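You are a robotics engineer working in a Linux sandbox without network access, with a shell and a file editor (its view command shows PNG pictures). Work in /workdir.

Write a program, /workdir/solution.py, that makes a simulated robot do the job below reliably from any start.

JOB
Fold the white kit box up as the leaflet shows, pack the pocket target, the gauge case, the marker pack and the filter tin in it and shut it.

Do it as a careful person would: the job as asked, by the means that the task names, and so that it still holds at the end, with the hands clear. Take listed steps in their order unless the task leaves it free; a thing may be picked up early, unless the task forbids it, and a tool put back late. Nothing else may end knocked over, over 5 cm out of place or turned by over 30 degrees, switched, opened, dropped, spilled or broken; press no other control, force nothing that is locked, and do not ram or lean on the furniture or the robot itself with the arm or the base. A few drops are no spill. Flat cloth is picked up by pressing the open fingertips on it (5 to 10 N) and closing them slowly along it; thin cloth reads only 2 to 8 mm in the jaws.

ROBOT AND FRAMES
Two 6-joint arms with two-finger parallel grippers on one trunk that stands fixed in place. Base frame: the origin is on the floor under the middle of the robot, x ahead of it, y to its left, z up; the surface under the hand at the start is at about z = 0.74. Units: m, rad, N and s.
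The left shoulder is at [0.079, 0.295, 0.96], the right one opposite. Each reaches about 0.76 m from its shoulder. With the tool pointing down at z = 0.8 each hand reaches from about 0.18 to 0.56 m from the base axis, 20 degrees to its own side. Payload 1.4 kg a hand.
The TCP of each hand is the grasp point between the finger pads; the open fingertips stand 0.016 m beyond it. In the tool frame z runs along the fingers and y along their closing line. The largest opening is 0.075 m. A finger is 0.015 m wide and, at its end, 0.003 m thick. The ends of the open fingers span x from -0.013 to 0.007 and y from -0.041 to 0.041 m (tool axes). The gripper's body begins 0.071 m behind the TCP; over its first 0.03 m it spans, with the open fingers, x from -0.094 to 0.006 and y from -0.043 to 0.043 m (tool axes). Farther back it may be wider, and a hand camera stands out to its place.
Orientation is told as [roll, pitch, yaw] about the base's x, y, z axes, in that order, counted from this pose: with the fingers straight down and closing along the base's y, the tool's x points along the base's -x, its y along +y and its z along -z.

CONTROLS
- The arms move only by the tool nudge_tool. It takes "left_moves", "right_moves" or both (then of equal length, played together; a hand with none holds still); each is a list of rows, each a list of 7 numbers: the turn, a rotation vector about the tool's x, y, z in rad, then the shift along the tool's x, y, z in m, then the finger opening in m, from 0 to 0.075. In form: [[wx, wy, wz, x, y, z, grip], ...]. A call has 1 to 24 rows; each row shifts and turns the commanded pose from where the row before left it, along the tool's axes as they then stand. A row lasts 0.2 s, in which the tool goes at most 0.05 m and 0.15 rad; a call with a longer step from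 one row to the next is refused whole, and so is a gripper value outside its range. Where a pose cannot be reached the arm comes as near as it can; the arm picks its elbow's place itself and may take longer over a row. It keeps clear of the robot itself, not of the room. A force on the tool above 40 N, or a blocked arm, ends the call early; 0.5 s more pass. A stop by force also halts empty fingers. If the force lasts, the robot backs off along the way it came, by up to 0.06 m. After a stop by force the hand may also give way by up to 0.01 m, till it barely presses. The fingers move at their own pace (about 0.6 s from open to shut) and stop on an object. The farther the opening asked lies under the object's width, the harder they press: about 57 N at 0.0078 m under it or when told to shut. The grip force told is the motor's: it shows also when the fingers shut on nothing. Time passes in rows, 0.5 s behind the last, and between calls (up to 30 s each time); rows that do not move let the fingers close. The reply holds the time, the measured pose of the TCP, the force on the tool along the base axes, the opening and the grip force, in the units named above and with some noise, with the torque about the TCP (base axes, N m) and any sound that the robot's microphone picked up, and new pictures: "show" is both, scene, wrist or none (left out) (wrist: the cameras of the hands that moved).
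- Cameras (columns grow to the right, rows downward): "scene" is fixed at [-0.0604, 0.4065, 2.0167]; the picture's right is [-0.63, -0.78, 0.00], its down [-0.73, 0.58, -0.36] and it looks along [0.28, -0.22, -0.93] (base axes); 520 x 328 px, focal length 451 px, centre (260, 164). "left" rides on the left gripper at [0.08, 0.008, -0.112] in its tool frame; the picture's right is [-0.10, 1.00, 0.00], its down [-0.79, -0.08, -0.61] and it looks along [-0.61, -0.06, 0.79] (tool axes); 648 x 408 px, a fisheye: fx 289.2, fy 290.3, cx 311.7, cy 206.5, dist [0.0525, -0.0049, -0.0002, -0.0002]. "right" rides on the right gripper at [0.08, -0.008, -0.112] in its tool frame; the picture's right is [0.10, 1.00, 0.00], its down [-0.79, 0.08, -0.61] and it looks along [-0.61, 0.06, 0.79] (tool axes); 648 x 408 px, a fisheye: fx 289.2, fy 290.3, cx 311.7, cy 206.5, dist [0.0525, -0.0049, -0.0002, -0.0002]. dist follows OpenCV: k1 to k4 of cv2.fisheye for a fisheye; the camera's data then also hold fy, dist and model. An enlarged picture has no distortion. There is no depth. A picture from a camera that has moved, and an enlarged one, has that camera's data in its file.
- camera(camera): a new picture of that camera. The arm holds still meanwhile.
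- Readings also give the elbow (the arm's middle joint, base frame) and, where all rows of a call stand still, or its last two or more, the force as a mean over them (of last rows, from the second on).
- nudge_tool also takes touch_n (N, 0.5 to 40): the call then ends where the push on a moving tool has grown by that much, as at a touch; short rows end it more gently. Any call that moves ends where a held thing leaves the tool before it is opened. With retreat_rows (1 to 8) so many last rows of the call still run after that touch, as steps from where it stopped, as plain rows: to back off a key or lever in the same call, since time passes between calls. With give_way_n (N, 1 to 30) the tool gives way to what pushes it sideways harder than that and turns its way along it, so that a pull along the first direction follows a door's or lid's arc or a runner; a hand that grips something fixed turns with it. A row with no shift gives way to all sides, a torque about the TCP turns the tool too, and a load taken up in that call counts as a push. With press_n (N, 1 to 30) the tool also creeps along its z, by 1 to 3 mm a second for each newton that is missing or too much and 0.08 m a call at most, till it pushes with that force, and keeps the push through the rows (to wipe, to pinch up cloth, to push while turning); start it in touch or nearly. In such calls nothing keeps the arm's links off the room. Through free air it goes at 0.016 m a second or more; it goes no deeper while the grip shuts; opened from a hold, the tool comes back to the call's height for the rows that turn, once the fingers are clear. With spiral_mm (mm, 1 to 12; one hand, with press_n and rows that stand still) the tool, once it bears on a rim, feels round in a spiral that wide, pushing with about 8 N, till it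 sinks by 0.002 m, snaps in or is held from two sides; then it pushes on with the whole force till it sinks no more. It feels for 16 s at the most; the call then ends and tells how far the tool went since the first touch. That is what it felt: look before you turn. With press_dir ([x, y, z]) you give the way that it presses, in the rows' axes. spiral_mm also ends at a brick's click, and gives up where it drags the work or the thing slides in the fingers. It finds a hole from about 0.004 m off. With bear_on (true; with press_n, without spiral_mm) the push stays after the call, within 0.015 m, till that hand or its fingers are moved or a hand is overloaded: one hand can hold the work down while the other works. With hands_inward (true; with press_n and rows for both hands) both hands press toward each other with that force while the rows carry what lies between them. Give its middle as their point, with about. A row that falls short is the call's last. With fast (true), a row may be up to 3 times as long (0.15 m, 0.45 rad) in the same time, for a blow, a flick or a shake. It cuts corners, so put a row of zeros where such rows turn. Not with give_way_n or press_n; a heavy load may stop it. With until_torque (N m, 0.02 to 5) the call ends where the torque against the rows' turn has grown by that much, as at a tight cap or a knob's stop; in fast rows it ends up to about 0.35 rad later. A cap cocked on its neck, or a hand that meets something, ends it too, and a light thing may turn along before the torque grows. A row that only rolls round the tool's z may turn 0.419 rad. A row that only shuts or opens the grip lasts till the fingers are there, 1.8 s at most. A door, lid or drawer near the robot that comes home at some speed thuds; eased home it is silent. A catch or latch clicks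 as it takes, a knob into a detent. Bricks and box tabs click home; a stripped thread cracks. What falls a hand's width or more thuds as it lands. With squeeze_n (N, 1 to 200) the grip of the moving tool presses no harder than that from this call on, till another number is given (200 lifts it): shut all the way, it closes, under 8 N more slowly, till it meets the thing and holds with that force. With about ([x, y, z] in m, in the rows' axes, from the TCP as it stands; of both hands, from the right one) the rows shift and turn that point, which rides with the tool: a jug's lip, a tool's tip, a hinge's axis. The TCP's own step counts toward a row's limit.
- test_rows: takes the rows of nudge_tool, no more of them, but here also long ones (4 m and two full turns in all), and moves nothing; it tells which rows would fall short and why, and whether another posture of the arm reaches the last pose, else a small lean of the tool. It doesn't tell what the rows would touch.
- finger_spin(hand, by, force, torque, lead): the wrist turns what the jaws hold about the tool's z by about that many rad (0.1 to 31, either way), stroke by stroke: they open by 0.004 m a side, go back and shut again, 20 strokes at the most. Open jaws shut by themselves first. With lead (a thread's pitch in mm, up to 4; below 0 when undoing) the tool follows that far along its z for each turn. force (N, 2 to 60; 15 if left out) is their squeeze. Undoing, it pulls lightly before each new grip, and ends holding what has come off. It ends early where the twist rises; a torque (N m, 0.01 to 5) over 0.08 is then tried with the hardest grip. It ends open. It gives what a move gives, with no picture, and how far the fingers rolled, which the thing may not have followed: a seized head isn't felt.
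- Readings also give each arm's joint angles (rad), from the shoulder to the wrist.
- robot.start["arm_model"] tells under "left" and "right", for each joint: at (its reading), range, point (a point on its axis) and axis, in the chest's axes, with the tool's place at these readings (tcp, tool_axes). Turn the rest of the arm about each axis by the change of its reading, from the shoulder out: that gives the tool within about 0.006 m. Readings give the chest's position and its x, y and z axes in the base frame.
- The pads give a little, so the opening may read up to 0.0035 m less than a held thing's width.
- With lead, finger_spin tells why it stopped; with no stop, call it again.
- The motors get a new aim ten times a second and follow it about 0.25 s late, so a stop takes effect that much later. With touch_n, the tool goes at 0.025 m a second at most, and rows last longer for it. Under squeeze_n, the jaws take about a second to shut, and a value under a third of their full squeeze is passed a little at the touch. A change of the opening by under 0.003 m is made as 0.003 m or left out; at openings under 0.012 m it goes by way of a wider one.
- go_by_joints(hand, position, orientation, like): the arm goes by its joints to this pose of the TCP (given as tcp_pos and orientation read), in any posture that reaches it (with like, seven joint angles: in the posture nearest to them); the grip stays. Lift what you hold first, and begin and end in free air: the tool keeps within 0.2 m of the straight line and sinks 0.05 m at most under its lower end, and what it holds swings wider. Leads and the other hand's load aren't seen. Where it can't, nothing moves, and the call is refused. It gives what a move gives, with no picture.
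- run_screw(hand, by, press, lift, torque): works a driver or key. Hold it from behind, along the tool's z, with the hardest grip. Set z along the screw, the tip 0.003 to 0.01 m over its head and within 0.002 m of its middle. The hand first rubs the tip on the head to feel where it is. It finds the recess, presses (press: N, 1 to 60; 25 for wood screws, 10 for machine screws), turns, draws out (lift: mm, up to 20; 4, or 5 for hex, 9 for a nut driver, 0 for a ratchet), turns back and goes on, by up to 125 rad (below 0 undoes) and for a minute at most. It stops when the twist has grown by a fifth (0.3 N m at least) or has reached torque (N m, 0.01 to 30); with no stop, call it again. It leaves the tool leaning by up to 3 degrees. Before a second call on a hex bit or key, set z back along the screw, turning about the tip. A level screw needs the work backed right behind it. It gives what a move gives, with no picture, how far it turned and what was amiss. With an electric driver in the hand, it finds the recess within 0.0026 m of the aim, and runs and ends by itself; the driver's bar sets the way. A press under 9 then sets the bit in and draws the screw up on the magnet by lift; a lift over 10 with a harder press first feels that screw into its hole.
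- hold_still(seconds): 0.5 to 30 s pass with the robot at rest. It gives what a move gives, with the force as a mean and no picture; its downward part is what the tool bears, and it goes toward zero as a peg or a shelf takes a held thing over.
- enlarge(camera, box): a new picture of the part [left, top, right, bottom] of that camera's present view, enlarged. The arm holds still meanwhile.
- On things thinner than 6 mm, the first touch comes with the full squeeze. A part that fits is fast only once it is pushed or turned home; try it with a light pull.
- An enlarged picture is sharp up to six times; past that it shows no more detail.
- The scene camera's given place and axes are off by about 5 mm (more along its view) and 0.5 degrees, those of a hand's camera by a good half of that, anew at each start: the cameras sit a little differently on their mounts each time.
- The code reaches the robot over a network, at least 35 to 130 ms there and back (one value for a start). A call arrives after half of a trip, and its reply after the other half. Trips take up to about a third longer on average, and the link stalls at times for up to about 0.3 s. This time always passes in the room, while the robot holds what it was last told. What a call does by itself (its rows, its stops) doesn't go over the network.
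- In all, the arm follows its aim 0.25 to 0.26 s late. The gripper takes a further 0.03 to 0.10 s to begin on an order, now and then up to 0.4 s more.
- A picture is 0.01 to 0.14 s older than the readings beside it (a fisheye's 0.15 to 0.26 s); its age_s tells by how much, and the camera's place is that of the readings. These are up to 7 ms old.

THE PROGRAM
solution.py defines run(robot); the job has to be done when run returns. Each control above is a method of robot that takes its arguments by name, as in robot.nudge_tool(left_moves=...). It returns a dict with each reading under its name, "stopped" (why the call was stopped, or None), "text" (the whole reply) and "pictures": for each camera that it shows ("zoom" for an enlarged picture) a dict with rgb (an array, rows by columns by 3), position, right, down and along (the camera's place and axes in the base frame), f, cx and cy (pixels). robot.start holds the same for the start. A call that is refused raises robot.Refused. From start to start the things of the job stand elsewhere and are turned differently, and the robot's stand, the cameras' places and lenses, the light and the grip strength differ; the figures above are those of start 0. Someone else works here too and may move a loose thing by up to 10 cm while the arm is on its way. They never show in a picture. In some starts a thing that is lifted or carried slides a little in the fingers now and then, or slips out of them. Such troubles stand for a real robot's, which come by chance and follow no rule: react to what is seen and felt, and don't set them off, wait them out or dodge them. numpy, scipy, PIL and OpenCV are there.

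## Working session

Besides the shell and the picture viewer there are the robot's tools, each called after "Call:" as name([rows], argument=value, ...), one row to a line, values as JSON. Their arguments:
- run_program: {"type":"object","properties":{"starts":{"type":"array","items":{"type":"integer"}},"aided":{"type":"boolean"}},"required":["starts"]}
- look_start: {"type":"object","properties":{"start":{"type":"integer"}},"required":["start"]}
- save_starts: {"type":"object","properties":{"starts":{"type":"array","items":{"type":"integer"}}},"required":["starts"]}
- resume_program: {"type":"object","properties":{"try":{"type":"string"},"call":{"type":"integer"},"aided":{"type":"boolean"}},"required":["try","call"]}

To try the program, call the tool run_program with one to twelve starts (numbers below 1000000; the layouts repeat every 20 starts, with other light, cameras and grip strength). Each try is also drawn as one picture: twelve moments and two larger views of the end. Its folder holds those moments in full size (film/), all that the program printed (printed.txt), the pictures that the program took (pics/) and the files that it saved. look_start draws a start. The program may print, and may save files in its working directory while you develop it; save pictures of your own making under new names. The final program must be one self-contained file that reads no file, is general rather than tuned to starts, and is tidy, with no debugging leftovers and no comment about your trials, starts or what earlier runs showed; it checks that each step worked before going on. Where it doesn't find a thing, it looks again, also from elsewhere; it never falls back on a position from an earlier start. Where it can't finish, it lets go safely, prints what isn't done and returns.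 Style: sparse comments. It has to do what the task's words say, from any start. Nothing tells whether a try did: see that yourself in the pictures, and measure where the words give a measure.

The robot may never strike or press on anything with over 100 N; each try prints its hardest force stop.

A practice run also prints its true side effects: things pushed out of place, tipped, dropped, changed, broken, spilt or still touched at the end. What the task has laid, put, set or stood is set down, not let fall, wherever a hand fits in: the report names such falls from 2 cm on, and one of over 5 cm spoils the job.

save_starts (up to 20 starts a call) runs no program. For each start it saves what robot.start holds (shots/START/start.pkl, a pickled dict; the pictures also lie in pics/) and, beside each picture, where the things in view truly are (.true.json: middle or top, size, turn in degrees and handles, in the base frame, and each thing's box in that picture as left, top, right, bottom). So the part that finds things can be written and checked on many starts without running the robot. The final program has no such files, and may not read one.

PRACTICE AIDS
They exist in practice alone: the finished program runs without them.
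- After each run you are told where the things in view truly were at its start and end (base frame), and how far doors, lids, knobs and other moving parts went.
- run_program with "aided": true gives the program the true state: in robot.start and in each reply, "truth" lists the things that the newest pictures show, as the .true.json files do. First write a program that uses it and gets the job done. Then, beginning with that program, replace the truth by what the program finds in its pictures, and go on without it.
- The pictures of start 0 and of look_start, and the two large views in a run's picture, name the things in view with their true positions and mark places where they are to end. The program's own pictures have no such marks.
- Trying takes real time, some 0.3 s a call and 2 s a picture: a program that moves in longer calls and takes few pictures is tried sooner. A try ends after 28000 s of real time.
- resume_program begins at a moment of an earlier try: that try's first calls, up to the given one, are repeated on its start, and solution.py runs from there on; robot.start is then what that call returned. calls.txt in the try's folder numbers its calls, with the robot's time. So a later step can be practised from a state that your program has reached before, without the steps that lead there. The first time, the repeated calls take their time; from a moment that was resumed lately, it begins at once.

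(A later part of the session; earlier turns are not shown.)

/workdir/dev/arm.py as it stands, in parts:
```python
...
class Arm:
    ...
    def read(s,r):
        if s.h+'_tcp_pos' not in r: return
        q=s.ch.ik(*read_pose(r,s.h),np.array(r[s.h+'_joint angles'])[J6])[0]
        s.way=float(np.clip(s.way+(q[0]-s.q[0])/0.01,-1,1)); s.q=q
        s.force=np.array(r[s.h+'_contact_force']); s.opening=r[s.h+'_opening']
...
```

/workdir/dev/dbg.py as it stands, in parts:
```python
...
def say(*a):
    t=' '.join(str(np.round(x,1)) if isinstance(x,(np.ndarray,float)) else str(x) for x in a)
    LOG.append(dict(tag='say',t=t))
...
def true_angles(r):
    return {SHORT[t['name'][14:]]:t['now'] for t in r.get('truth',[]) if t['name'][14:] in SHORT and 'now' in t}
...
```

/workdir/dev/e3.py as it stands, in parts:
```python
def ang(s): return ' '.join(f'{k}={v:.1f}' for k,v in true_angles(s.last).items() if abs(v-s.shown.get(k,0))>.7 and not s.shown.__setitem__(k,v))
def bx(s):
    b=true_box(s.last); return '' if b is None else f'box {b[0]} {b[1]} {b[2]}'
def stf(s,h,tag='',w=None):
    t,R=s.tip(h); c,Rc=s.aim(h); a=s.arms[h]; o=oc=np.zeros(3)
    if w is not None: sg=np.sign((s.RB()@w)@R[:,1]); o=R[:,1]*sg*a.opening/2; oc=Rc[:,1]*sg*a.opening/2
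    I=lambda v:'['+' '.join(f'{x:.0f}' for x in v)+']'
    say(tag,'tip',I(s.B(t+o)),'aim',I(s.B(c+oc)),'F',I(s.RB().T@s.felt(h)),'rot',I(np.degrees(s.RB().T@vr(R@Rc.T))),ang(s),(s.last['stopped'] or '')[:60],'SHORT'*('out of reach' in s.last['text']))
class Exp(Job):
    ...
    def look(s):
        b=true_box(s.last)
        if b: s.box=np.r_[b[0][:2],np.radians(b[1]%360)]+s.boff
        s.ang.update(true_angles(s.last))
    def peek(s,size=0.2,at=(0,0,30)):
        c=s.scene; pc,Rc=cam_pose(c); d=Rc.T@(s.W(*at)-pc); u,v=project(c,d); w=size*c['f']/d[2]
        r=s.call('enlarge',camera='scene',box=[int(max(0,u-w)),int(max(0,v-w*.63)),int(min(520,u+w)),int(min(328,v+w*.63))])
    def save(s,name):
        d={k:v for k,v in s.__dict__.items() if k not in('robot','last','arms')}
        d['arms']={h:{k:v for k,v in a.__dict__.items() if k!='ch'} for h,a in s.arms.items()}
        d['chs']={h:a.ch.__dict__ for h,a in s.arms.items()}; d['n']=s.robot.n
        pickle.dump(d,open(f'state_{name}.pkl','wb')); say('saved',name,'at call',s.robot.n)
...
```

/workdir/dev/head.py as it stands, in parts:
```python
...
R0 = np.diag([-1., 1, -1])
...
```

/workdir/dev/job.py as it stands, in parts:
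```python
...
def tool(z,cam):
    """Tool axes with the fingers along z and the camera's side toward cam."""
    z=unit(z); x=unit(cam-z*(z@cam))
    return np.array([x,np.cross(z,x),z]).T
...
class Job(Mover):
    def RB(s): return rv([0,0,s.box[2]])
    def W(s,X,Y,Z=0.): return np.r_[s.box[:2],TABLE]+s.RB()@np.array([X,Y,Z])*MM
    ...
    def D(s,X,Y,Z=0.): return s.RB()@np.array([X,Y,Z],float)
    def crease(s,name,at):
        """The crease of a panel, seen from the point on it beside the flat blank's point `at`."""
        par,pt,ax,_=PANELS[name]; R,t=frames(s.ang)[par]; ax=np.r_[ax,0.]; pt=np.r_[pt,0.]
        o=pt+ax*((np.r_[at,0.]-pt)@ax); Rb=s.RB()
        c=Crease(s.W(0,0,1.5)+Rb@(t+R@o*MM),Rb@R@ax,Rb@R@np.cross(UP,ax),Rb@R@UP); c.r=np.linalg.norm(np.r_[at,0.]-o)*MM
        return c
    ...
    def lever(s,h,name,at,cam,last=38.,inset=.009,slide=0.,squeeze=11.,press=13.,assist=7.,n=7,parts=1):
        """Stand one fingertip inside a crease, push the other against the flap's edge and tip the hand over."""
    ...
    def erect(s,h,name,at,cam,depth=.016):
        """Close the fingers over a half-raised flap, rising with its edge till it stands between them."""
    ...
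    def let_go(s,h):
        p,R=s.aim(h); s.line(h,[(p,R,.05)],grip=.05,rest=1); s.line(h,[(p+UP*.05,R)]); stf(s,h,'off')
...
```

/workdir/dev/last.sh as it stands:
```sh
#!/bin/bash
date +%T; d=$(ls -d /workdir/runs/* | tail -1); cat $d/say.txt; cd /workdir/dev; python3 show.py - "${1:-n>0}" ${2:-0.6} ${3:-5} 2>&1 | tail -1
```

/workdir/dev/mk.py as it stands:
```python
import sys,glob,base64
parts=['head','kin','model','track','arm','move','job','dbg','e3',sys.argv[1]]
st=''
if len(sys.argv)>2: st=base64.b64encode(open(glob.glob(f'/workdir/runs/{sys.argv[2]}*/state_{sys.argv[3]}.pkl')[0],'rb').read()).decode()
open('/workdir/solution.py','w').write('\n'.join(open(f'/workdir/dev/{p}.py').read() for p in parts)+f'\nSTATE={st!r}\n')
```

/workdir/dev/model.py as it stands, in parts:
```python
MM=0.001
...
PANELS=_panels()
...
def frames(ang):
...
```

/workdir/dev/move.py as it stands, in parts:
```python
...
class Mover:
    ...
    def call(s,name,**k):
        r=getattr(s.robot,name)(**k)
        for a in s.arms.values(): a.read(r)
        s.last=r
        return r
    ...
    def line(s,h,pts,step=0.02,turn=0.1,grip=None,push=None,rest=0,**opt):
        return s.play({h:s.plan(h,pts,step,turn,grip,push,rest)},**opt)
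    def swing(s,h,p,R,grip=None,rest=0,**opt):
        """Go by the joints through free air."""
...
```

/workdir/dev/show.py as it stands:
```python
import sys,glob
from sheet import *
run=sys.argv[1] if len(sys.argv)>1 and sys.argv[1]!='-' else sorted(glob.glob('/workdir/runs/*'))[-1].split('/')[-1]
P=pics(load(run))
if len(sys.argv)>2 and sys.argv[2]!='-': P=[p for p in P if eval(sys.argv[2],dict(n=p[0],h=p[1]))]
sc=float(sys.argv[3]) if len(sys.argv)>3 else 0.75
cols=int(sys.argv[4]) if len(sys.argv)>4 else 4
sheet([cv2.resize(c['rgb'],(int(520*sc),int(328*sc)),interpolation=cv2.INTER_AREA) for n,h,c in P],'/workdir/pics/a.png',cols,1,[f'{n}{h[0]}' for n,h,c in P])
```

Call:
resume_program(try="040_start13", call=85, aided=true)

```text
start 13: the program ran to its end; ended at 284 s after 47 calls; force stops 0; side effects: kit box flap is still touched; picture: runs/047_start13/film.png
truly, at the start (base frame, m): white kit box middle [0.402, 0.173, 0.741], turned 176.0 degrees; pocket target middle [0.343, -0.234, 0.752], turned -90.0 degrees; white kit box inside top [0.402, 0.171, 0.743], turned 176.0 degrees; gauge case middle [0.343, -0.31, 0.754], turned -90.0 degrees; marker pack middle [0.447, -0.234, 0.753], turned -90.0 degrees; filter tin middle [0.447, -0.31, 0.753], turned -90.0 degrees; kit goods tray middle [0.395, -0.272, 0.746], turned -90.0 degrees; white kit box lid flap middle [0.377, -0.144, 0.741], turned to 0.0 degrees (shut 90.0, open 0.0); white kit box right back ear middle [0.278, 0.072, 0.741], turned to 0.0 degrees (shut 90.0, open 0.0); white kit box right lid wing middle [0.28, -0.038, 0.741], turned to 0.0 degrees (shut 90.0, open 0.0); white kit box right side middle [0.287, 0.182, 0.741], turned to 0.0 degrees (shut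 90.0, open 0.0); white kit box back wall middle [0.393, 0.062, 0.741], turned to -0.0 degrees (shut 90.0, open 0.0); white kit box lid middle [0.385, -0.043, 0.741], turned to 0.0 degrees (shut 90.0, open 0.0); white kit box left lid wing middle [0.49, -0.054, 0.741], turned to 0.0 degrees (shut 90.0, open 0.0); white kit box right front ear middle [0.296, 0.294, 0.741], turned to -0.0 degrees (shut 90.0, open 0.0); white kit box left back ear middle [0.509, 0.054, 0.741], turned to 0.0 degrees (shut 90.0, open 0.0)
truly, at the end (base frame, m): white kit box middle [0.39, 0.323, 0.742], turned -180.0 degrees; white kit box inside top [0.39, 0.321, 0.743], turned -180.0 degrees; marker pack middle [0.447, -0.234, 0.753], turned -90.0 degrees; filter tin middle [0.447, -0.31, 0.753], turned -90.0 degrees; white kit box lid flap middle [0.392, 0.006, 0.741], turned to -0.1 degrees (shut 90.0, open 0.0); white kit box lid middle [0.391, 0.107, 0.741], turned to 0.0 degrees (shut 90.0, open 0.0); white kit box right lid wing middle [0.286, 0.103, 0.742], turned to 0.2 degrees (shut 90.0, open 0.0); white kit box left lid wing middle [0.497, 0.104, 0.742], turned to 0.1 degrees (shut 90.0, open 0.0); white kit box back wall middle [0.39, 0.212, 0.742], turned to -0.0 degrees (shut 90.0, open 0.0); white kit box right front ear middle [0.314, 0.411, 0.775], turned to 79.1 degrees (shut 90.0, open 0.0); white kit box right back ear middle [0.313, 0.234, 0.774], turned to 78.2 degrees (shut 90.0, open 0.0); white kit box left back ear middle [0.462, 0.235, 0.771], turned to 78.9 degrees (shut 90.0, open 0.0); white kit box inner wall middle [0.389, 0.488, 0.745], turned to 7.5 degrees (shut 90.0, open 0.0); kit goods tray middle [0.395, -0.272, 0.746], turned -90.0 degrees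; white kit box wall top middle [0.389, 0.461, 0.742], turned to -0.4 degrees (shut 90.0, open 0.0); white kit box front wall middle [0.389, 0.434, 0.742], turned to 0.6 degrees (shut 90.0, open 0.0)
truly, parts that move: white kit box lid flap turns from 90 (shut) to 0 (open) degrees: 0 at the start, -0.1 to 1.6 on the way, -0.1 at the end; white kit box right back ear turns from 90 (shut) to 0 (open) degrees: 0 at the start, -0.5 to 149.1 on the way, 78.2 at the end; white kit box right lid wing turns from 90 (shut) to 0 (open) degrees: 0 at the start, 0 to 0.2 on the way, 0.2 at the end; white kit box right side turns from 90 (shut) to 0 (open) degrees: 0 at the start, 0 to 122.6 on the way, 65.6 at the end; white kit box back wall turns from 90 (shut) to 0 (open) degrees: -0 at the start, -1.6 to 0.7 on the way, -0 at the end; white kit box lid turns from 90 (shut) to 0 (open) degrees: 0 at the start, -0.6 to 0.1 on the way, 0 at the end; white kit box left lid wing turns from 90 (shut) to 0 (open) degrees: 0 at the start, 0 to 0.1 on the way, 0.1 at the end; white kit box right front ear turns from 90 (shut) to 0 (open) degrees: -0 at the start, -0.3 to 151.1 on the way, 79.1 at the end
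```

```bash
cd /workdir/dev && ./last.sh "n>0" 1.0 1 | grep -v '^at' | cut -c1-170
```

```text
02:21:36
in 0.0099 tip [109 -21 29] aim [110 -20 29] F [0 0 -1] rot [-0 0 0] sideR=62.9  
up 0.0021 tip [94 -22 35] aim [92 -20 35] F [0 1 -1] rot [-0 -1 0] sideR=89.9  
box [0.357, 0.531, 0.745] 177.0 2
turned 0.0332 123.0 tip [73 -21 31] aim [73 -20 29] F [1 -0 -3] rot [-0 0 1] sideR=122.6 top=-0.4 inner=7.5  
off tip [92 -20 84] aim [92 -20 85] F [0 -0 1] rot [0 -0 0] sideR=66.0 sideL=74.0  
box [0.389, 0.323, 0.742] -180.0 0
in 0.0021 box [0.389, 0.323, 0.743] -180.0 1 tip [-97 -124 33] aim [-97 -122 34] F [0 -0 -2] rot [-0 -0 -0] fearL=-2.2 sideL=79.9  
turned box [0.389, 0.323, 0.743] -180.0 1 tip [-77 -51 38] aim [-77 -49 37] F [-0 0 -0] rot [-0 -0 0] fearL=148.8 sideL=81.8  
off box [0.389, 0.323, 0.742] -180.0 0 tip [-66 -88 86] aim [-66 -88 89] F [0 -0 -1] rot [0 -0 0] fearL=77.9 sideL=75.0  
in 0.0021 box [0.389, 0.323, 0.742] -180.0 0 tip [106 -120 29] aim [105 -122 31] F [2 -0 3] rot [0 -0 0] fearR=0.8  
turned box [0.389, 0.323, 0.745] -180.0 1 tip [88 -48 39] aim [87 -49 39] F [-1 -1 -3] rot [0 -1 -0] fearR=151.1 flap=1.6  
off box [0.389, 0.323, 0.742] -180.0 0 tip [91 -86 92] aim [90 -88 93] F [0 -0 1] rot [-0 -0 -0] flap=-0.0 fearR=79.2  
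in 0.0021 box [0.389, 0.323, 0.742] -180.0 0 tip [106 123 31] aim [105 122 31] F [-1 -1 -3] rot [-0 0 -0] sideR=65.0  
turned box [0.389, 0.323, 0.742] -180.0 0 tip [86 52 41] aim [87 49 39] F [-1 -0 -2] rot [0 -0 0] bearR=149.1 sideR=66.6 back=-0.8  
off box [0.389, 0.323, 0.742] -180.0 0 tip [91 88 93] aim [91 88 93] F [-0 -0 -1] rot [-0 -0 0] bearR=78.2 sideR=65.6  
in 0.0021 box [0.39, 0.323, 0.742] -180.0 0 tip [-101 125 32] aim [-98 122 33] F [0 -0 0] rot [0 0 0] sideL=79.2  
turned box [0.39, 0.323, 0.742] -180.0 1 tip [-79 47 37] aim [-78 49 37] F [0 0 -1] rot [-0 -0 0] bearL=150.6  
off box [0.39, 0.323, 0.742] -180.0 0 tip [-69 88 89] aim [-69 88 90] F [-0 0 -0] rot [-0 -0 -0] bearL=78.9 sideL=75.1  
saved ears at call 130
```

```bash
cd /workdir/dev && python3 - <<'E'
s=open('job.py').read()
s=s.replace("par,pt,ax,_=PANELS[name]; R,t","par,pt,ax,_=PANELS[name] if name!='roll' else ('front',(0,-139.),(-1,0),0); R,t")
s+='''    def on(s,name,X,Y,Z=0.,**ang):
        """A point of a panel and the panel's axes, at these crease angles."""
        R,t=frames({**s.ang,**ang})[name]
        return s.W(0,0,1.5)+s.RB()@(t+R@np.array([X,Y,Z])*MM),s.RB()@R
    def raise_front(s,h,X=15.):
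        cam=s.D(1,0); c,r=s.erect(h,'roll',(X,-187.1),cam,.014); Y=-139-max(r,c.r-.017)/MM; ax=s.D(-1,0)
        def pose(f,total,H,V,M):
            p,R=s.on('inner',X,Y,front=f,top=(total-f)/2,inner=(total-f)/2)
            return p,tool(R[:,1],cam),0.,np.r_[s.D(0,H,-V),ax*M]
        for w in ((0,100,5,2,.35),(15,115,7,2,.35),(35,132,7,2,.3),(60,145,6,2,.1),(92,150,6,2,0)):
            s.line(h,[pose(*w)],step=.006,rest=2*(w[0]>90)); stf(s,h,f'front {w[0]} {bx(s)}')
        s.line(h,[pose(70,125,3,1,0),pose(50,95,0,0,0)],step=.008); s.let_go(h)
'''
open('job.py','w').write(s)
s=open('e3.py').read()
s=s.replace("        s.ang.update(true_angles(s.last))\n","        s.ang.update(true_angles(s.last)); s.ang['roll']=s.ang.get('top',0)+s.ang.get('inner',0)\n")
open('e3.py','w').write(s)
E
cat > y8.py <<'E'
def main(s):
    h='left'; s.swing(h,np.r_[.25,.62,.95],R0); s.call('camera',camera='scene'); s.look()
    for k in range(3):
        if s.ang['roll']>16: break
        s.lever(h,'roll',(15,-187.1),s.D(1,0),last=48); s.look(); say(s.ang['roll'],ang(s),bx(s))
    s.save('roll')
    s.raise_front(h); s.look(); say(s.ang); s.save('front')
    s.swing(h,np.r_[.25,.62,.95],R0); s.peek()
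E
python3 mk.py y8 047 ears
```

```text
(no output)
```

Call:
resume_program(try="047_start13", call=130, aided=true)

```text
start 13: the program ran to its end; ended at 345 s after 40 calls; force stops 0; side effects: kit box flap is still touched; picture: runs/048_start13/film.png
truly, at the start (base frame, m): white kit box middle [0.402, 0.173, 0.741], turned 176.0 degrees; pocket target middle [0.343, -0.234, 0.752], turned -90.0 degrees; white kit box inside top [0.402, 0.171, 0.743], turned 176.0 degrees; gauge case middle [0.343, -0.31, 0.754], turned -90.0 degrees; marker pack middle [0.447, -0.234, 0.753], turned -90.0 degrees; filter tin middle [0.447, -0.31, 0.753], turned -90.0 degrees; kit goods tray middle [0.395, -0.272, 0.746], turned -90.0 degrees; white kit box lid flap middle [0.377, -0.144, 0.741], turned to 0.0 degrees (shut 90.0, open 0.0); white kit box right back ear middle [0.278, 0.072, 0.741], turned to 0.0 degrees (shut 90.0, open 0.0); white kit box right lid wing middle [0.28, -0.038, 0.741], turned to 0.0 degrees (shut 90.0, open 0.0); white kit box right side middle [0.287, 0.182, 0.741], turned to 0.0 degrees (shut 90.0, open 0.0); white kit box back wall middle [0.393, 0.062, 0.741], turned to -0.0 degrees (shut 90.0, open 0.0); white kit box lid middle [0.385, -0.043, 0.741], turned to 0.0 degrees (shut 90.0, open 0.0); white kit box left lid wing middle [0.49, -0.054, 0.741], turned to 0.0 degrees (shut 90.0, open 0.0); white kit box right front ear middle [0.296, 0.294, 0.741], turned to -0.0 degrees (shut 90.0, open 0.0); white kit box left back ear middle [0.509, 0.054, 0.741], turned to 0.0 degrees (shut 90.0, open 0.0)
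truly, at the end (base frame, m): white kit box middle [0.391, 0.323, 0.742], turned -180.0 degrees; white kit box inside top [0.391, 0.321, 0.743], turned -180.0 degrees; marker pack middle [0.447, -0.234, 0.753], turned -90.0 degrees; filter tin middle [0.447, -0.31, 0.753], turned -90.0 degrees; white kit box lid flap middle [0.392, 0.006, 0.741], turned to -0.1 degrees (shut 90.0, open 0.0); white kit box lid middle [0.392, 0.107, 0.741], turned to -0.0 degrees (shut 90.0, open 0.0); white kit box right lid wing middle [0.286, 0.103, 0.742], turned to 0.2 degrees (shut 90.0, open 0.0); white kit box left lid wing middle [0.497, 0.104, 0.742], turned to 0.1 degrees (shut 90.0, open 0.0); white kit box back wall middle [0.391, 0.212, 0.742], turned to 0.0 degrees (shut 90.0, open 0.0); white kit box right back ear middle [0.314, 0.234, 0.774], turned to 78.1 degrees (shut 90.0, open 0.0); white kit box left back ear middle [0.466, 0.235, 0.773], turned to 78.8 degrees (shut 90.0, open 0.0); kit goods tray middle [0.395, -0.272, 0.746], turned -90.0 degrees; white kit box inner wall middle [0.39, 0.445, 0.806], turned to 43.1 degrees (shut 90.0, open 0.0); white kit box right front ear middle [0.315, 0.411, 0.775], turned to 79.2 degrees (shut 90.0, open 0.0); white kit box wall top middle [0.39, 0.444, 0.78], turned to 0.8 degrees (shut 90.0, open 0.0); kit box leaflet middle [0.674, -0.004, 0.873], turned -100.0 degrees
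truly, parts that move: white kit box lid flap turns from 90 (shut) to 0 (open) degrees: 0 at the start, -0.1 to 1.6 on the way, -0.1 at the end; white kit box right back ear turns from 90 (shut) to 0 (open) degrees: 0 at the start, -0.5 to 149.1 on the way, 78.1 at the end; white kit box right lid wing turns from 90 (shut) to 0 (open) degrees: 0 at the start, 0 to 0.2 on the way, 0.2 at the end; white kit box right side turns from 90 (shut) to 0 (open) degrees: 0 at the start, 0 to 122.6 on the way, 65.7 at the end; white kit box back wall turns from 90 (shut) to 0 (open) degrees: -0 at the start, -1.6 to 0.7 on the way, 0 at the end; white kit box lid turns from 90 (shut) to 0 (open) degrees: 0 at the start, -0.6 to 0.1 on the way, -0 at the end; white kit box left lid wing turns from 90 (shut) to 0 (open) degrees: 0 at the start, 0 to 0.1 on the way, 0.1 at the end; white kit box right front ear turns from 90 (shut) to 0 (open) degrees: -0 at the start, -0.3 to 151.1 on the way, 79.2 at the end
```

```bash
cd /workdir/dev && ./last.sh "n>0" 1.0 1 | grep -v '^at' | cut -c1-250
```

```text
02:26:46
lever roll 7.1 open 58.5 56.7 22.9 53.5 grip 9.3 0.1 [-2.7  2.1 11.2] inner=9.1 fearL=94.3
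9.5 top=0.4 fearL=72.7 box [0.39, 0.323, 0.742] -180.0 0
lever roll 9.5 open 55.4 56.4 34.1 53.2 grip 8.4 0.1 [-0.4  4.5 12.8] fearL=67.7
9.1 fearL=64.0 box [0.39, 0.323, 0.742] -180.0 0
lever roll 9.1 open 54.9 56.4 44.2 53.3 grip 11.3 6.1 [ 2.4  6.3 11.3] inner=34.1 top=11.4
28.1 inner=27.3 top=0.8 box [0.39, 0.323, 0.742] -180.0 0
saved roll at call 156
in 0.0322 tip [16 -164 8] aim [15 -166 10] F [-0 -0 -7] rot [0 -0 0] inner=31.5 top=-0.4  
up 0.0023 tip [15 -142 31] aim [15 -139 36] F [-0 -1 -4] rot [0 -0 1] inner=78.6 top=10.3  
front 0 box [0.39, 0.323, 0.742] -180.0 0 tip [15 -133 35] aim [15 -134 35] F [0 3 -2] rot [-0 -0 1] inner=86.1 front=4.1  
front 15 box [0.39, 0.323, 0.743] -180.0 1 tip [15 -123 45] aim [15 -124 46] F [0 5 -2] rot [-0 -0 1] inner=90.1 front=14.1  
front 35 box [0.391, 0.323, 0.743] -180.0 1 tip [15 -106 56] aim [15 -108 57] F [-0 4 -2] rot [-0 -0 1] inner=85.3 front=37.5 fearL=65.8 sideL=73.0  
front 60 box [0.391, 0.323, 0.741] -180.0 0 tip [15 -82 65] aim [15 -86 66] F [-0 4 -2] rot [1 0 0] inner=71.9 top=7.4 front=65.9 fearL=79.7 sideL=70.0  
front 92 box [0.391, 0.323, 0.741] -180.0 0 tip [15 -52 68] aim [15 -57 70] F [-0 4 -2] rot [1 -0 0] inner=49.6 top=3.4 front=97.0 fearR=109.4 fearL=112.6 sideR=66.6  
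off tip [16 -115 124] aim [15 -117 123] F [-0 -0 -1] rot [0 -0 -0] inner=43.1 top=0.8 front=48.0 fearR=79.2 fearL=77.9 sideR=65.7  
{'sideL': 75.1, 'fearL': 77.9, 'bearL': 78.9, 'front': 48.0, 'back': -0.0, 'top': 0.8, 'inner': 43.1, 'sideR': 65.7, 'fearR': 79.2, 'bearR': 78.2, 'wingR': 0.2, 'flap': -0.1, 'lid': -0.0, 'wingL': 0.1, 'roll': 43.9}
saved front at call 168
```

```bash
cd /workdir/dev && ls -la && wc -l *.py && cat mk.py head.py kin.py model.py
```

```text
total 5860
drwxr-xr-x 2 agent agent    4096 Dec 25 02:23 .
drwxr-xr-x 7 agent agent    4096 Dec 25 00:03 ..
-rw-r--r-- 1 agent agent    3013 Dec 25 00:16 arm.py
-rw-r--r-- 1 agent agent     615 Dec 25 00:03 base.py
-rw-r--r-- 1 agent agent    1535 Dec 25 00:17 dbg.py
-rw-r--r-- 1 agent agent    1114 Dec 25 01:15 dry.py
-rw-r--r-- 1 agent agent    1324 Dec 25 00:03 e1.py
-rw-r--r-- 1 agent agent    1839 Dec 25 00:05 e2.py
-rw-r--r-- 1 agent agent    3725 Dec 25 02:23 e3.py
-rw-r--r-- 1 agent agent  673286 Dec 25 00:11 fit006.pkl
-rw-r--r-- 1 agent agent     657 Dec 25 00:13 head.py
-rw-r--r-- 1 agent agent    8793 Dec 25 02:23 job.py
-rw-r--r-- 1 agent agent    1421 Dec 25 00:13 kin.py
-rwxr-xr-x 1 agent agent     156 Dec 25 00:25 last.sh
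-rw-r--r-- 1 agent agent     170 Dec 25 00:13 lib.py
-rw-r--r-- 1 agent agent 5100128 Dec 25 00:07 map.npy
-rw-r--r-- 1 agent agent     368 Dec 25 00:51 mk.py
-rw-r--r-- 1 agent agent    3714 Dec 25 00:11 model.py
-rw-r--r-- 1 agent agent    5418 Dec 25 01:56 move.py
-rw-r--r-- 1 agent agent    3894 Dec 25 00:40 move_old.py
-rw-r--r-- 1 agent agent     353 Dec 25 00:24 pin.py
-rwxr-xr-x 1 agent agent      83 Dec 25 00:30 py
-rw-r--r-- 1 agent agent    1014 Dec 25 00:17 sheet.py
-rw-r--r-- 1 agent agent     528 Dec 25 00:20 show.py
-rw-r--r-- 1 agent agent    1086 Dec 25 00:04 t1.py
-rw-r--r-- 1 agent agent    1166 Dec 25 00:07 t2.py
-rw-r--r-- 1 agent agent    2697 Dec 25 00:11 t3.py
-rw-r--r-- 1 agent agent    1606 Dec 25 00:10 t4.py
-rw-r--r-- 1 agent agent    2322 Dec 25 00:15 t5.py
-rw-r--r-- 1 agent agent     967 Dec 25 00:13 t6.py
-rw-r--r-- 1 agent agent    2181 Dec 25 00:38 t7.py
-rw-r--r-- 1 agent agent     692 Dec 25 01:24 t8.py
-rw-r--r-- 1 agent agent     597 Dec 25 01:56 t9.py
-rw-r--r-- 1 agent agent    4130 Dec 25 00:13 track.py
-rw-r--r-- 1 agent agent     440 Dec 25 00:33 txt.py
-rw-r--r-- 1 agent agent     802 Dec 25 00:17 x1.py
-rw-r--r-- 1 agent agent    1036 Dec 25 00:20 x2.py
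-rw-r--r-- 1 agent agent    1083 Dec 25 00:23 x3.py
-rw-r--r-- 1 agent agent    1310 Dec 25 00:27 x4.py
-rw-r--r-- 1 agent agent     884 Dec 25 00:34 x5.py
-rw-r--r-- 1 agent agent    1221 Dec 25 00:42 x6.py
-rw-r--r-- 1 agent agent    1279 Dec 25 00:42 x7.py
-rw-r--r-- 1 agent agent    1586 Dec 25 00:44 x8.py
-rw-r--r-- 1 agent agent    1460 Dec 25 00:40 xl.py
-rw-r--r-- 1 agent agent     605 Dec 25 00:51 y1.py
-rw-r--r-- 1 agent agent    1261 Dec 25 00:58 y2.py
-rw-r--r-- 1 agent agent    2201 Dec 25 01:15 y3.py
-rw-r--r-- 1 agent agent     703 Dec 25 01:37 y4.py
-rw-r--r-- 1 agent agent    1966 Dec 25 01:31 y5.py
-rw-r--r-- 1 agent agent     664 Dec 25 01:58 y6.py
-rw-r--r-- 1 agent agent     423 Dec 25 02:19 y7.py
-rw-r--r-- 1 agent agent     385 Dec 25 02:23 y8.py
   54 arm.py
   18 base.py
   29 dbg.py
   23 dry.py
   28 e1.py
   39 e2.py
   55 e3.py
   35 head.py
  125 job.py
   31 kin.py
    3 lib.py
    5 mk.py
   70 model.py
   97 move.py
   78 move_old.py
    6 pin.py
   22 sheet.py
    8 show.py
   21 t1.py
   24 t2.py
   46 t3.py
   28 t4.py
   34 t5.py
   18 t6.py
   37 t7.py
   14 t8.py
   16 t9.py
   75 track.py
    8 txt.py
   14 x1.py
   22 x2.py
   18 x3.py
   21 x4.py
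   17 x5.py
   23 x6.py
   21 x7.py
   27 x8.py
   22 xl.py
    9 y1.py
   20 y2.py
   34 y3.py
   12 y4.py
   31 y5.py
   10 y6.py
    9 y7.py
    8 y8.py
 1365 total
import sys,glob,base64
parts=['head','kin','model','track','arm','move','job','dbg','e3',sys.argv[1]]
st=''
if len(sys.argv)>2: st=base64.b64encode(open(glob.glob(f'/workdir/runs/{sys.argv[2]}*/state_{sys.argv[3]}.pkl')[0],'rb').read()).decode()
open('/workdir/solution.py','w').write('\n'.join(open(f'/workdir/dev/{p}.py').read() for p in parts)+f'\nSTATE={st!r}\n')
import numpy as np
import cv2
from scipy.ndimage import map_coordinates
from scipy.optimize import least_squares
from scipy.spatial.transform import Rotation as Rot

R0 = np.diag([-1., 1, -1])
TABLE = 0.74
UP = np.array([0., 0, 1])


def rv(v):
    return Rot.from_rotvec(np.asarray(v, float)).as_matrix()


def vr(R):
    return Rot.from_matrix(R).as_rotvec()


def rx(deg):
    return rv([np.radians(deg), 0, 0])


def ry(deg):
    return rv([0, np.radians(deg), 0])


def rz(deg):
    return rv([0, 0, np.radians(deg)])


def read_pose(r, h):
    return np.array(r[h + '_tcp_pos'], float), Rot.from_euler('xyz', r[h + '_orientation']).as_matrix() @ R0


def skew(a): return np.array([[0,-a[2],a[1]],[a[2],0,-a[0]],[-a[1],a[0],0]])
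J6=[0,1,3,4,5,6]
class Chain:
    def __init__(s,start,h):
        m=start['arm_model'][h]
        C=np.array(start['chest axes'],float).T; o=np.array(start['chest position'],float)
        s.q0=np.array(m['at'])[J6]; s.lo,s.hi=np.array(m['range'])[J6].T
        s.pt=np.array(m['point'])[J6]@C.T+o
        a=np.array(m['axis'])[J6]@C.T; s.ax=a/np.linalg.norm(a,axis=1)[:,None]
        s.p=C@np.array(m['tcp'])+o
        s.R=Rot.from_matrix(C@np.array(m['tool_axes']).T).as_matrix()
        s.K=[skew(a) for a in s.ax]; s.K2=[k@k for k in s.K]
    def fk(s,q):
        R=np.eye(3);t=np.zeros(3);P=[];A=[]
        for i in range(6):
            P.append(R@s.pt[i]+t);A.append(R@s.ax[i])
            d=q[i]-s.q0[i]; Q=np.eye(3)+np.sin(d)*s.K[i]+(1-np.cos(d))*s.K2[i]
            t=t+R@(s.pt[i]-Q@s.pt[i]);R=R@Q
        return R@s.p+t,R@s.R,np.array(P),np.array(A)
    def jac(s,q):
        p,R,P,A=s.fk(q)
        return p,R,np.vstack([np.cross(A,p-P).T,A.T])
    def ik(s,p,R,q,n=40,free=False):
        q=np.array(q,float)
        for _ in range(n):
            pc,Rc,J=s.jac(q)
            e=np.r_[p-pc,0.2*vr(R@Rc.T)]; J[3:]*=0.2
            if e@e<1e-9:break
            d=J.T@np.linalg.solve(J@J.T+1e-4*np.eye(6),e)
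            q=np.clip(q+d*min(1,0.4/np.abs(d).max()),s.lo-0.3*free,s.hi+0.3*free)
        return q,float(np.linalg.norm(e))
MM=0.001
HALF=1.5*MM
def _both(pts): return list(pts)+[(-x,y) for x,y in pts[::-1]]
def _panels():
    # name: parent, point on the crease, its axis, outline of the flat panel (mm)
    P={'base':(None,None,None,_both([(91.5,-86.5),(91.5,86.5)]))}
    P['front']=('base',(0,-86.5),(-1,0),_both([(92.5,-134.7),(92.5,-94),(91.2,-86.5)]))
    P['top']=('front',(0,-134.7),(-1,0),_both([(88.7,-141.5),(88.7,-134.7)]))
    P['inner']=('top',(0,-141.5),(-1,0),_both([(32,-187.1),(34.5,-190.1),(65.5,-190.1),(68,-187.1),(85.7,-187.1),(88.7,-141.5)]))
    P['back']=('base',(0,86.5),(1,0),_both([(91.1,86.5),(91.1,134.7)]))
    P['lid']=('back',(0,134.7),(1,0),_both([(87.3,134.7),(87.3,297.5)]))
    P['flap']=('lid',(0,297.7),(1,0),_both([(81.6,297.5),(70.3,335.8)]))
    for n,s in (('R',1),('L',-1)):
        m=lambda pts:[(s*x,y) for x,y in pts][::s]
        P['side'+n]=('base',(s*91.5,0),(0,-s),m([(91.5,-83.2),(139,-83.2),(139,83.2),(91.5,83.2)]))
        P['fear'+n]=('side'+n,(0,-83.2),(-1,0),m([(94,-142.9),(127.2,-142.9),(137.1,-122.8),(137.1,-83.2),(94,-83.2)]))
        P['bear'+n]=('side'+n,(0,83.2),(1,0),m([(93.8,83.2),(137.1,83.2),(137.1,118.3),(127,138.4),(93.8,138.4)]))
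        P['wing'+n]=('lid',(s*87,0),(0,-s),m([(87.3,140),(95,141.8),(105.4,149.6),(116.7,164.8),(126.4,183.8),(126.4,274),(87.3,290)]))
    return P
PANELS=_panels()
NAMES=list(PANELS)
POLY={n:np.array(p[3])*MM for n,p in PANELS.items()}
SLOTS=[np.array([(a,-77.5),(b,-77.5),(b,-81.5),(a,-81.5)])*MM for a,b in ((32,68),(-68,-32))]
def frames(ang):
    F={}
    for n,(par,pt,ax,_) in PANELS.items():
        if par is None:
            F[n]=(np.eye(3),np.zeros(3)); continue
        K=skew([ax[0],ax[1],0]); a=np.radians(ang.get(n,0.))
        Q=np.eye(3)+np.sin(a)*K+(1-np.cos(a))*K@K
        o=np.array([pt[0],pt[1],0])*MM; R,t=F[par]
        F[n]=(R@Q,t+R@(o-Q@o))
    return F
def inside(poly,xy):
    a=poly;b=np.roll(poly,-1,0);x=xy[:,:1];y=xy[:,1:2]
    dy=b[:,1]-a[:,1]
    hit=((a[:,1]>y)!=(b[:,1]>y))&(x<a[:,0]+(y-a[:,1])*(b[:,0]-a[:,0])/np.where(dy==0,1,dy))
    return hit.sum(1)%2==1
def _edge_samples(step=4*MM):
    out=[]
    for k,n in enumerate(NAMES):
        for poly in [POLY[n]]+(SLOTS if n=='base' else []):
            for a,b in zip(poly,np.roll(poly,-1,0)):
                L=np.linalg.norm(b-a); t=(b-a)/L; m=max(1,int(L/step))
                if L<3.5*MM: continue
                for f in (np.arange(m)+.5)/m:
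                    p=a+f*(b-a); o=(p+0.3*MM*np.array([t[1],-t[0]]))[None]
                    j=[i for i,q in enumerate(NAMES) if q!=n and inside(POLY[q],o)[0]]
                    out.append((k,*p,*t,j[0] if j else -1))
    return np.array(out)
EDGES=_edge_samples()
def project(c,P):
    x,y,z=P[...,0],P[...,1],P[...,2]
    if c.get('model')!='fisheye':
        z=np.maximum(z,1e-3)
        return np.stack([c['cx']-.5+c['f']*x/z,c['cy']-.5+c['f']*y/z],-1)
    r=np.hypot(x,y)+1e-12; t=np.minimum(np.arctan2(r,z),1.7); k=c['dist']; t2=t*t
    s=t*(1+t2*(k[0]+t2*(k[1]+t2*(k[2]+t2*k[3]))))/r
    return np.stack([c['cx']+c['f']*x*s,c['cy']+c['fy']*y*s],-1)
def rays(c,uv):
    uv=np.asarray(uv,float)
    if c.get('model')!='fisheye':
        d=np.stack([(uv[...,0]+.5-c['cx'])/c['f'],(uv[...,1]+.5-c['cy'])/c['f'],np.ones(uv.shape[:-1])],-1)
        return d/np.linalg.norm(d,axis=-1,keepdims=True)
    x=(uv[...,0]-c['cx'])/c['f'];y=(uv[...,1]-c['cy'])/c['fy'];r=np.hypot(x,y)+1e-12;t=r.copy();k=c['dist']
    for _ in range(8):
        t2=t*t;t=r/(1+t2*(k[0]+t2*(k[1]+t2*(k[2]+t2*k[3]))))
    return np.stack([np.sin(t)*x/r,np.sin(t)*y/r,np.cos(t)],-1)
def cam_pose(c):
    return np.array(c['position'],float),Rot.from_matrix(np.array([c['right'],c['down'],c['along']]).T).as_matrix()
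```

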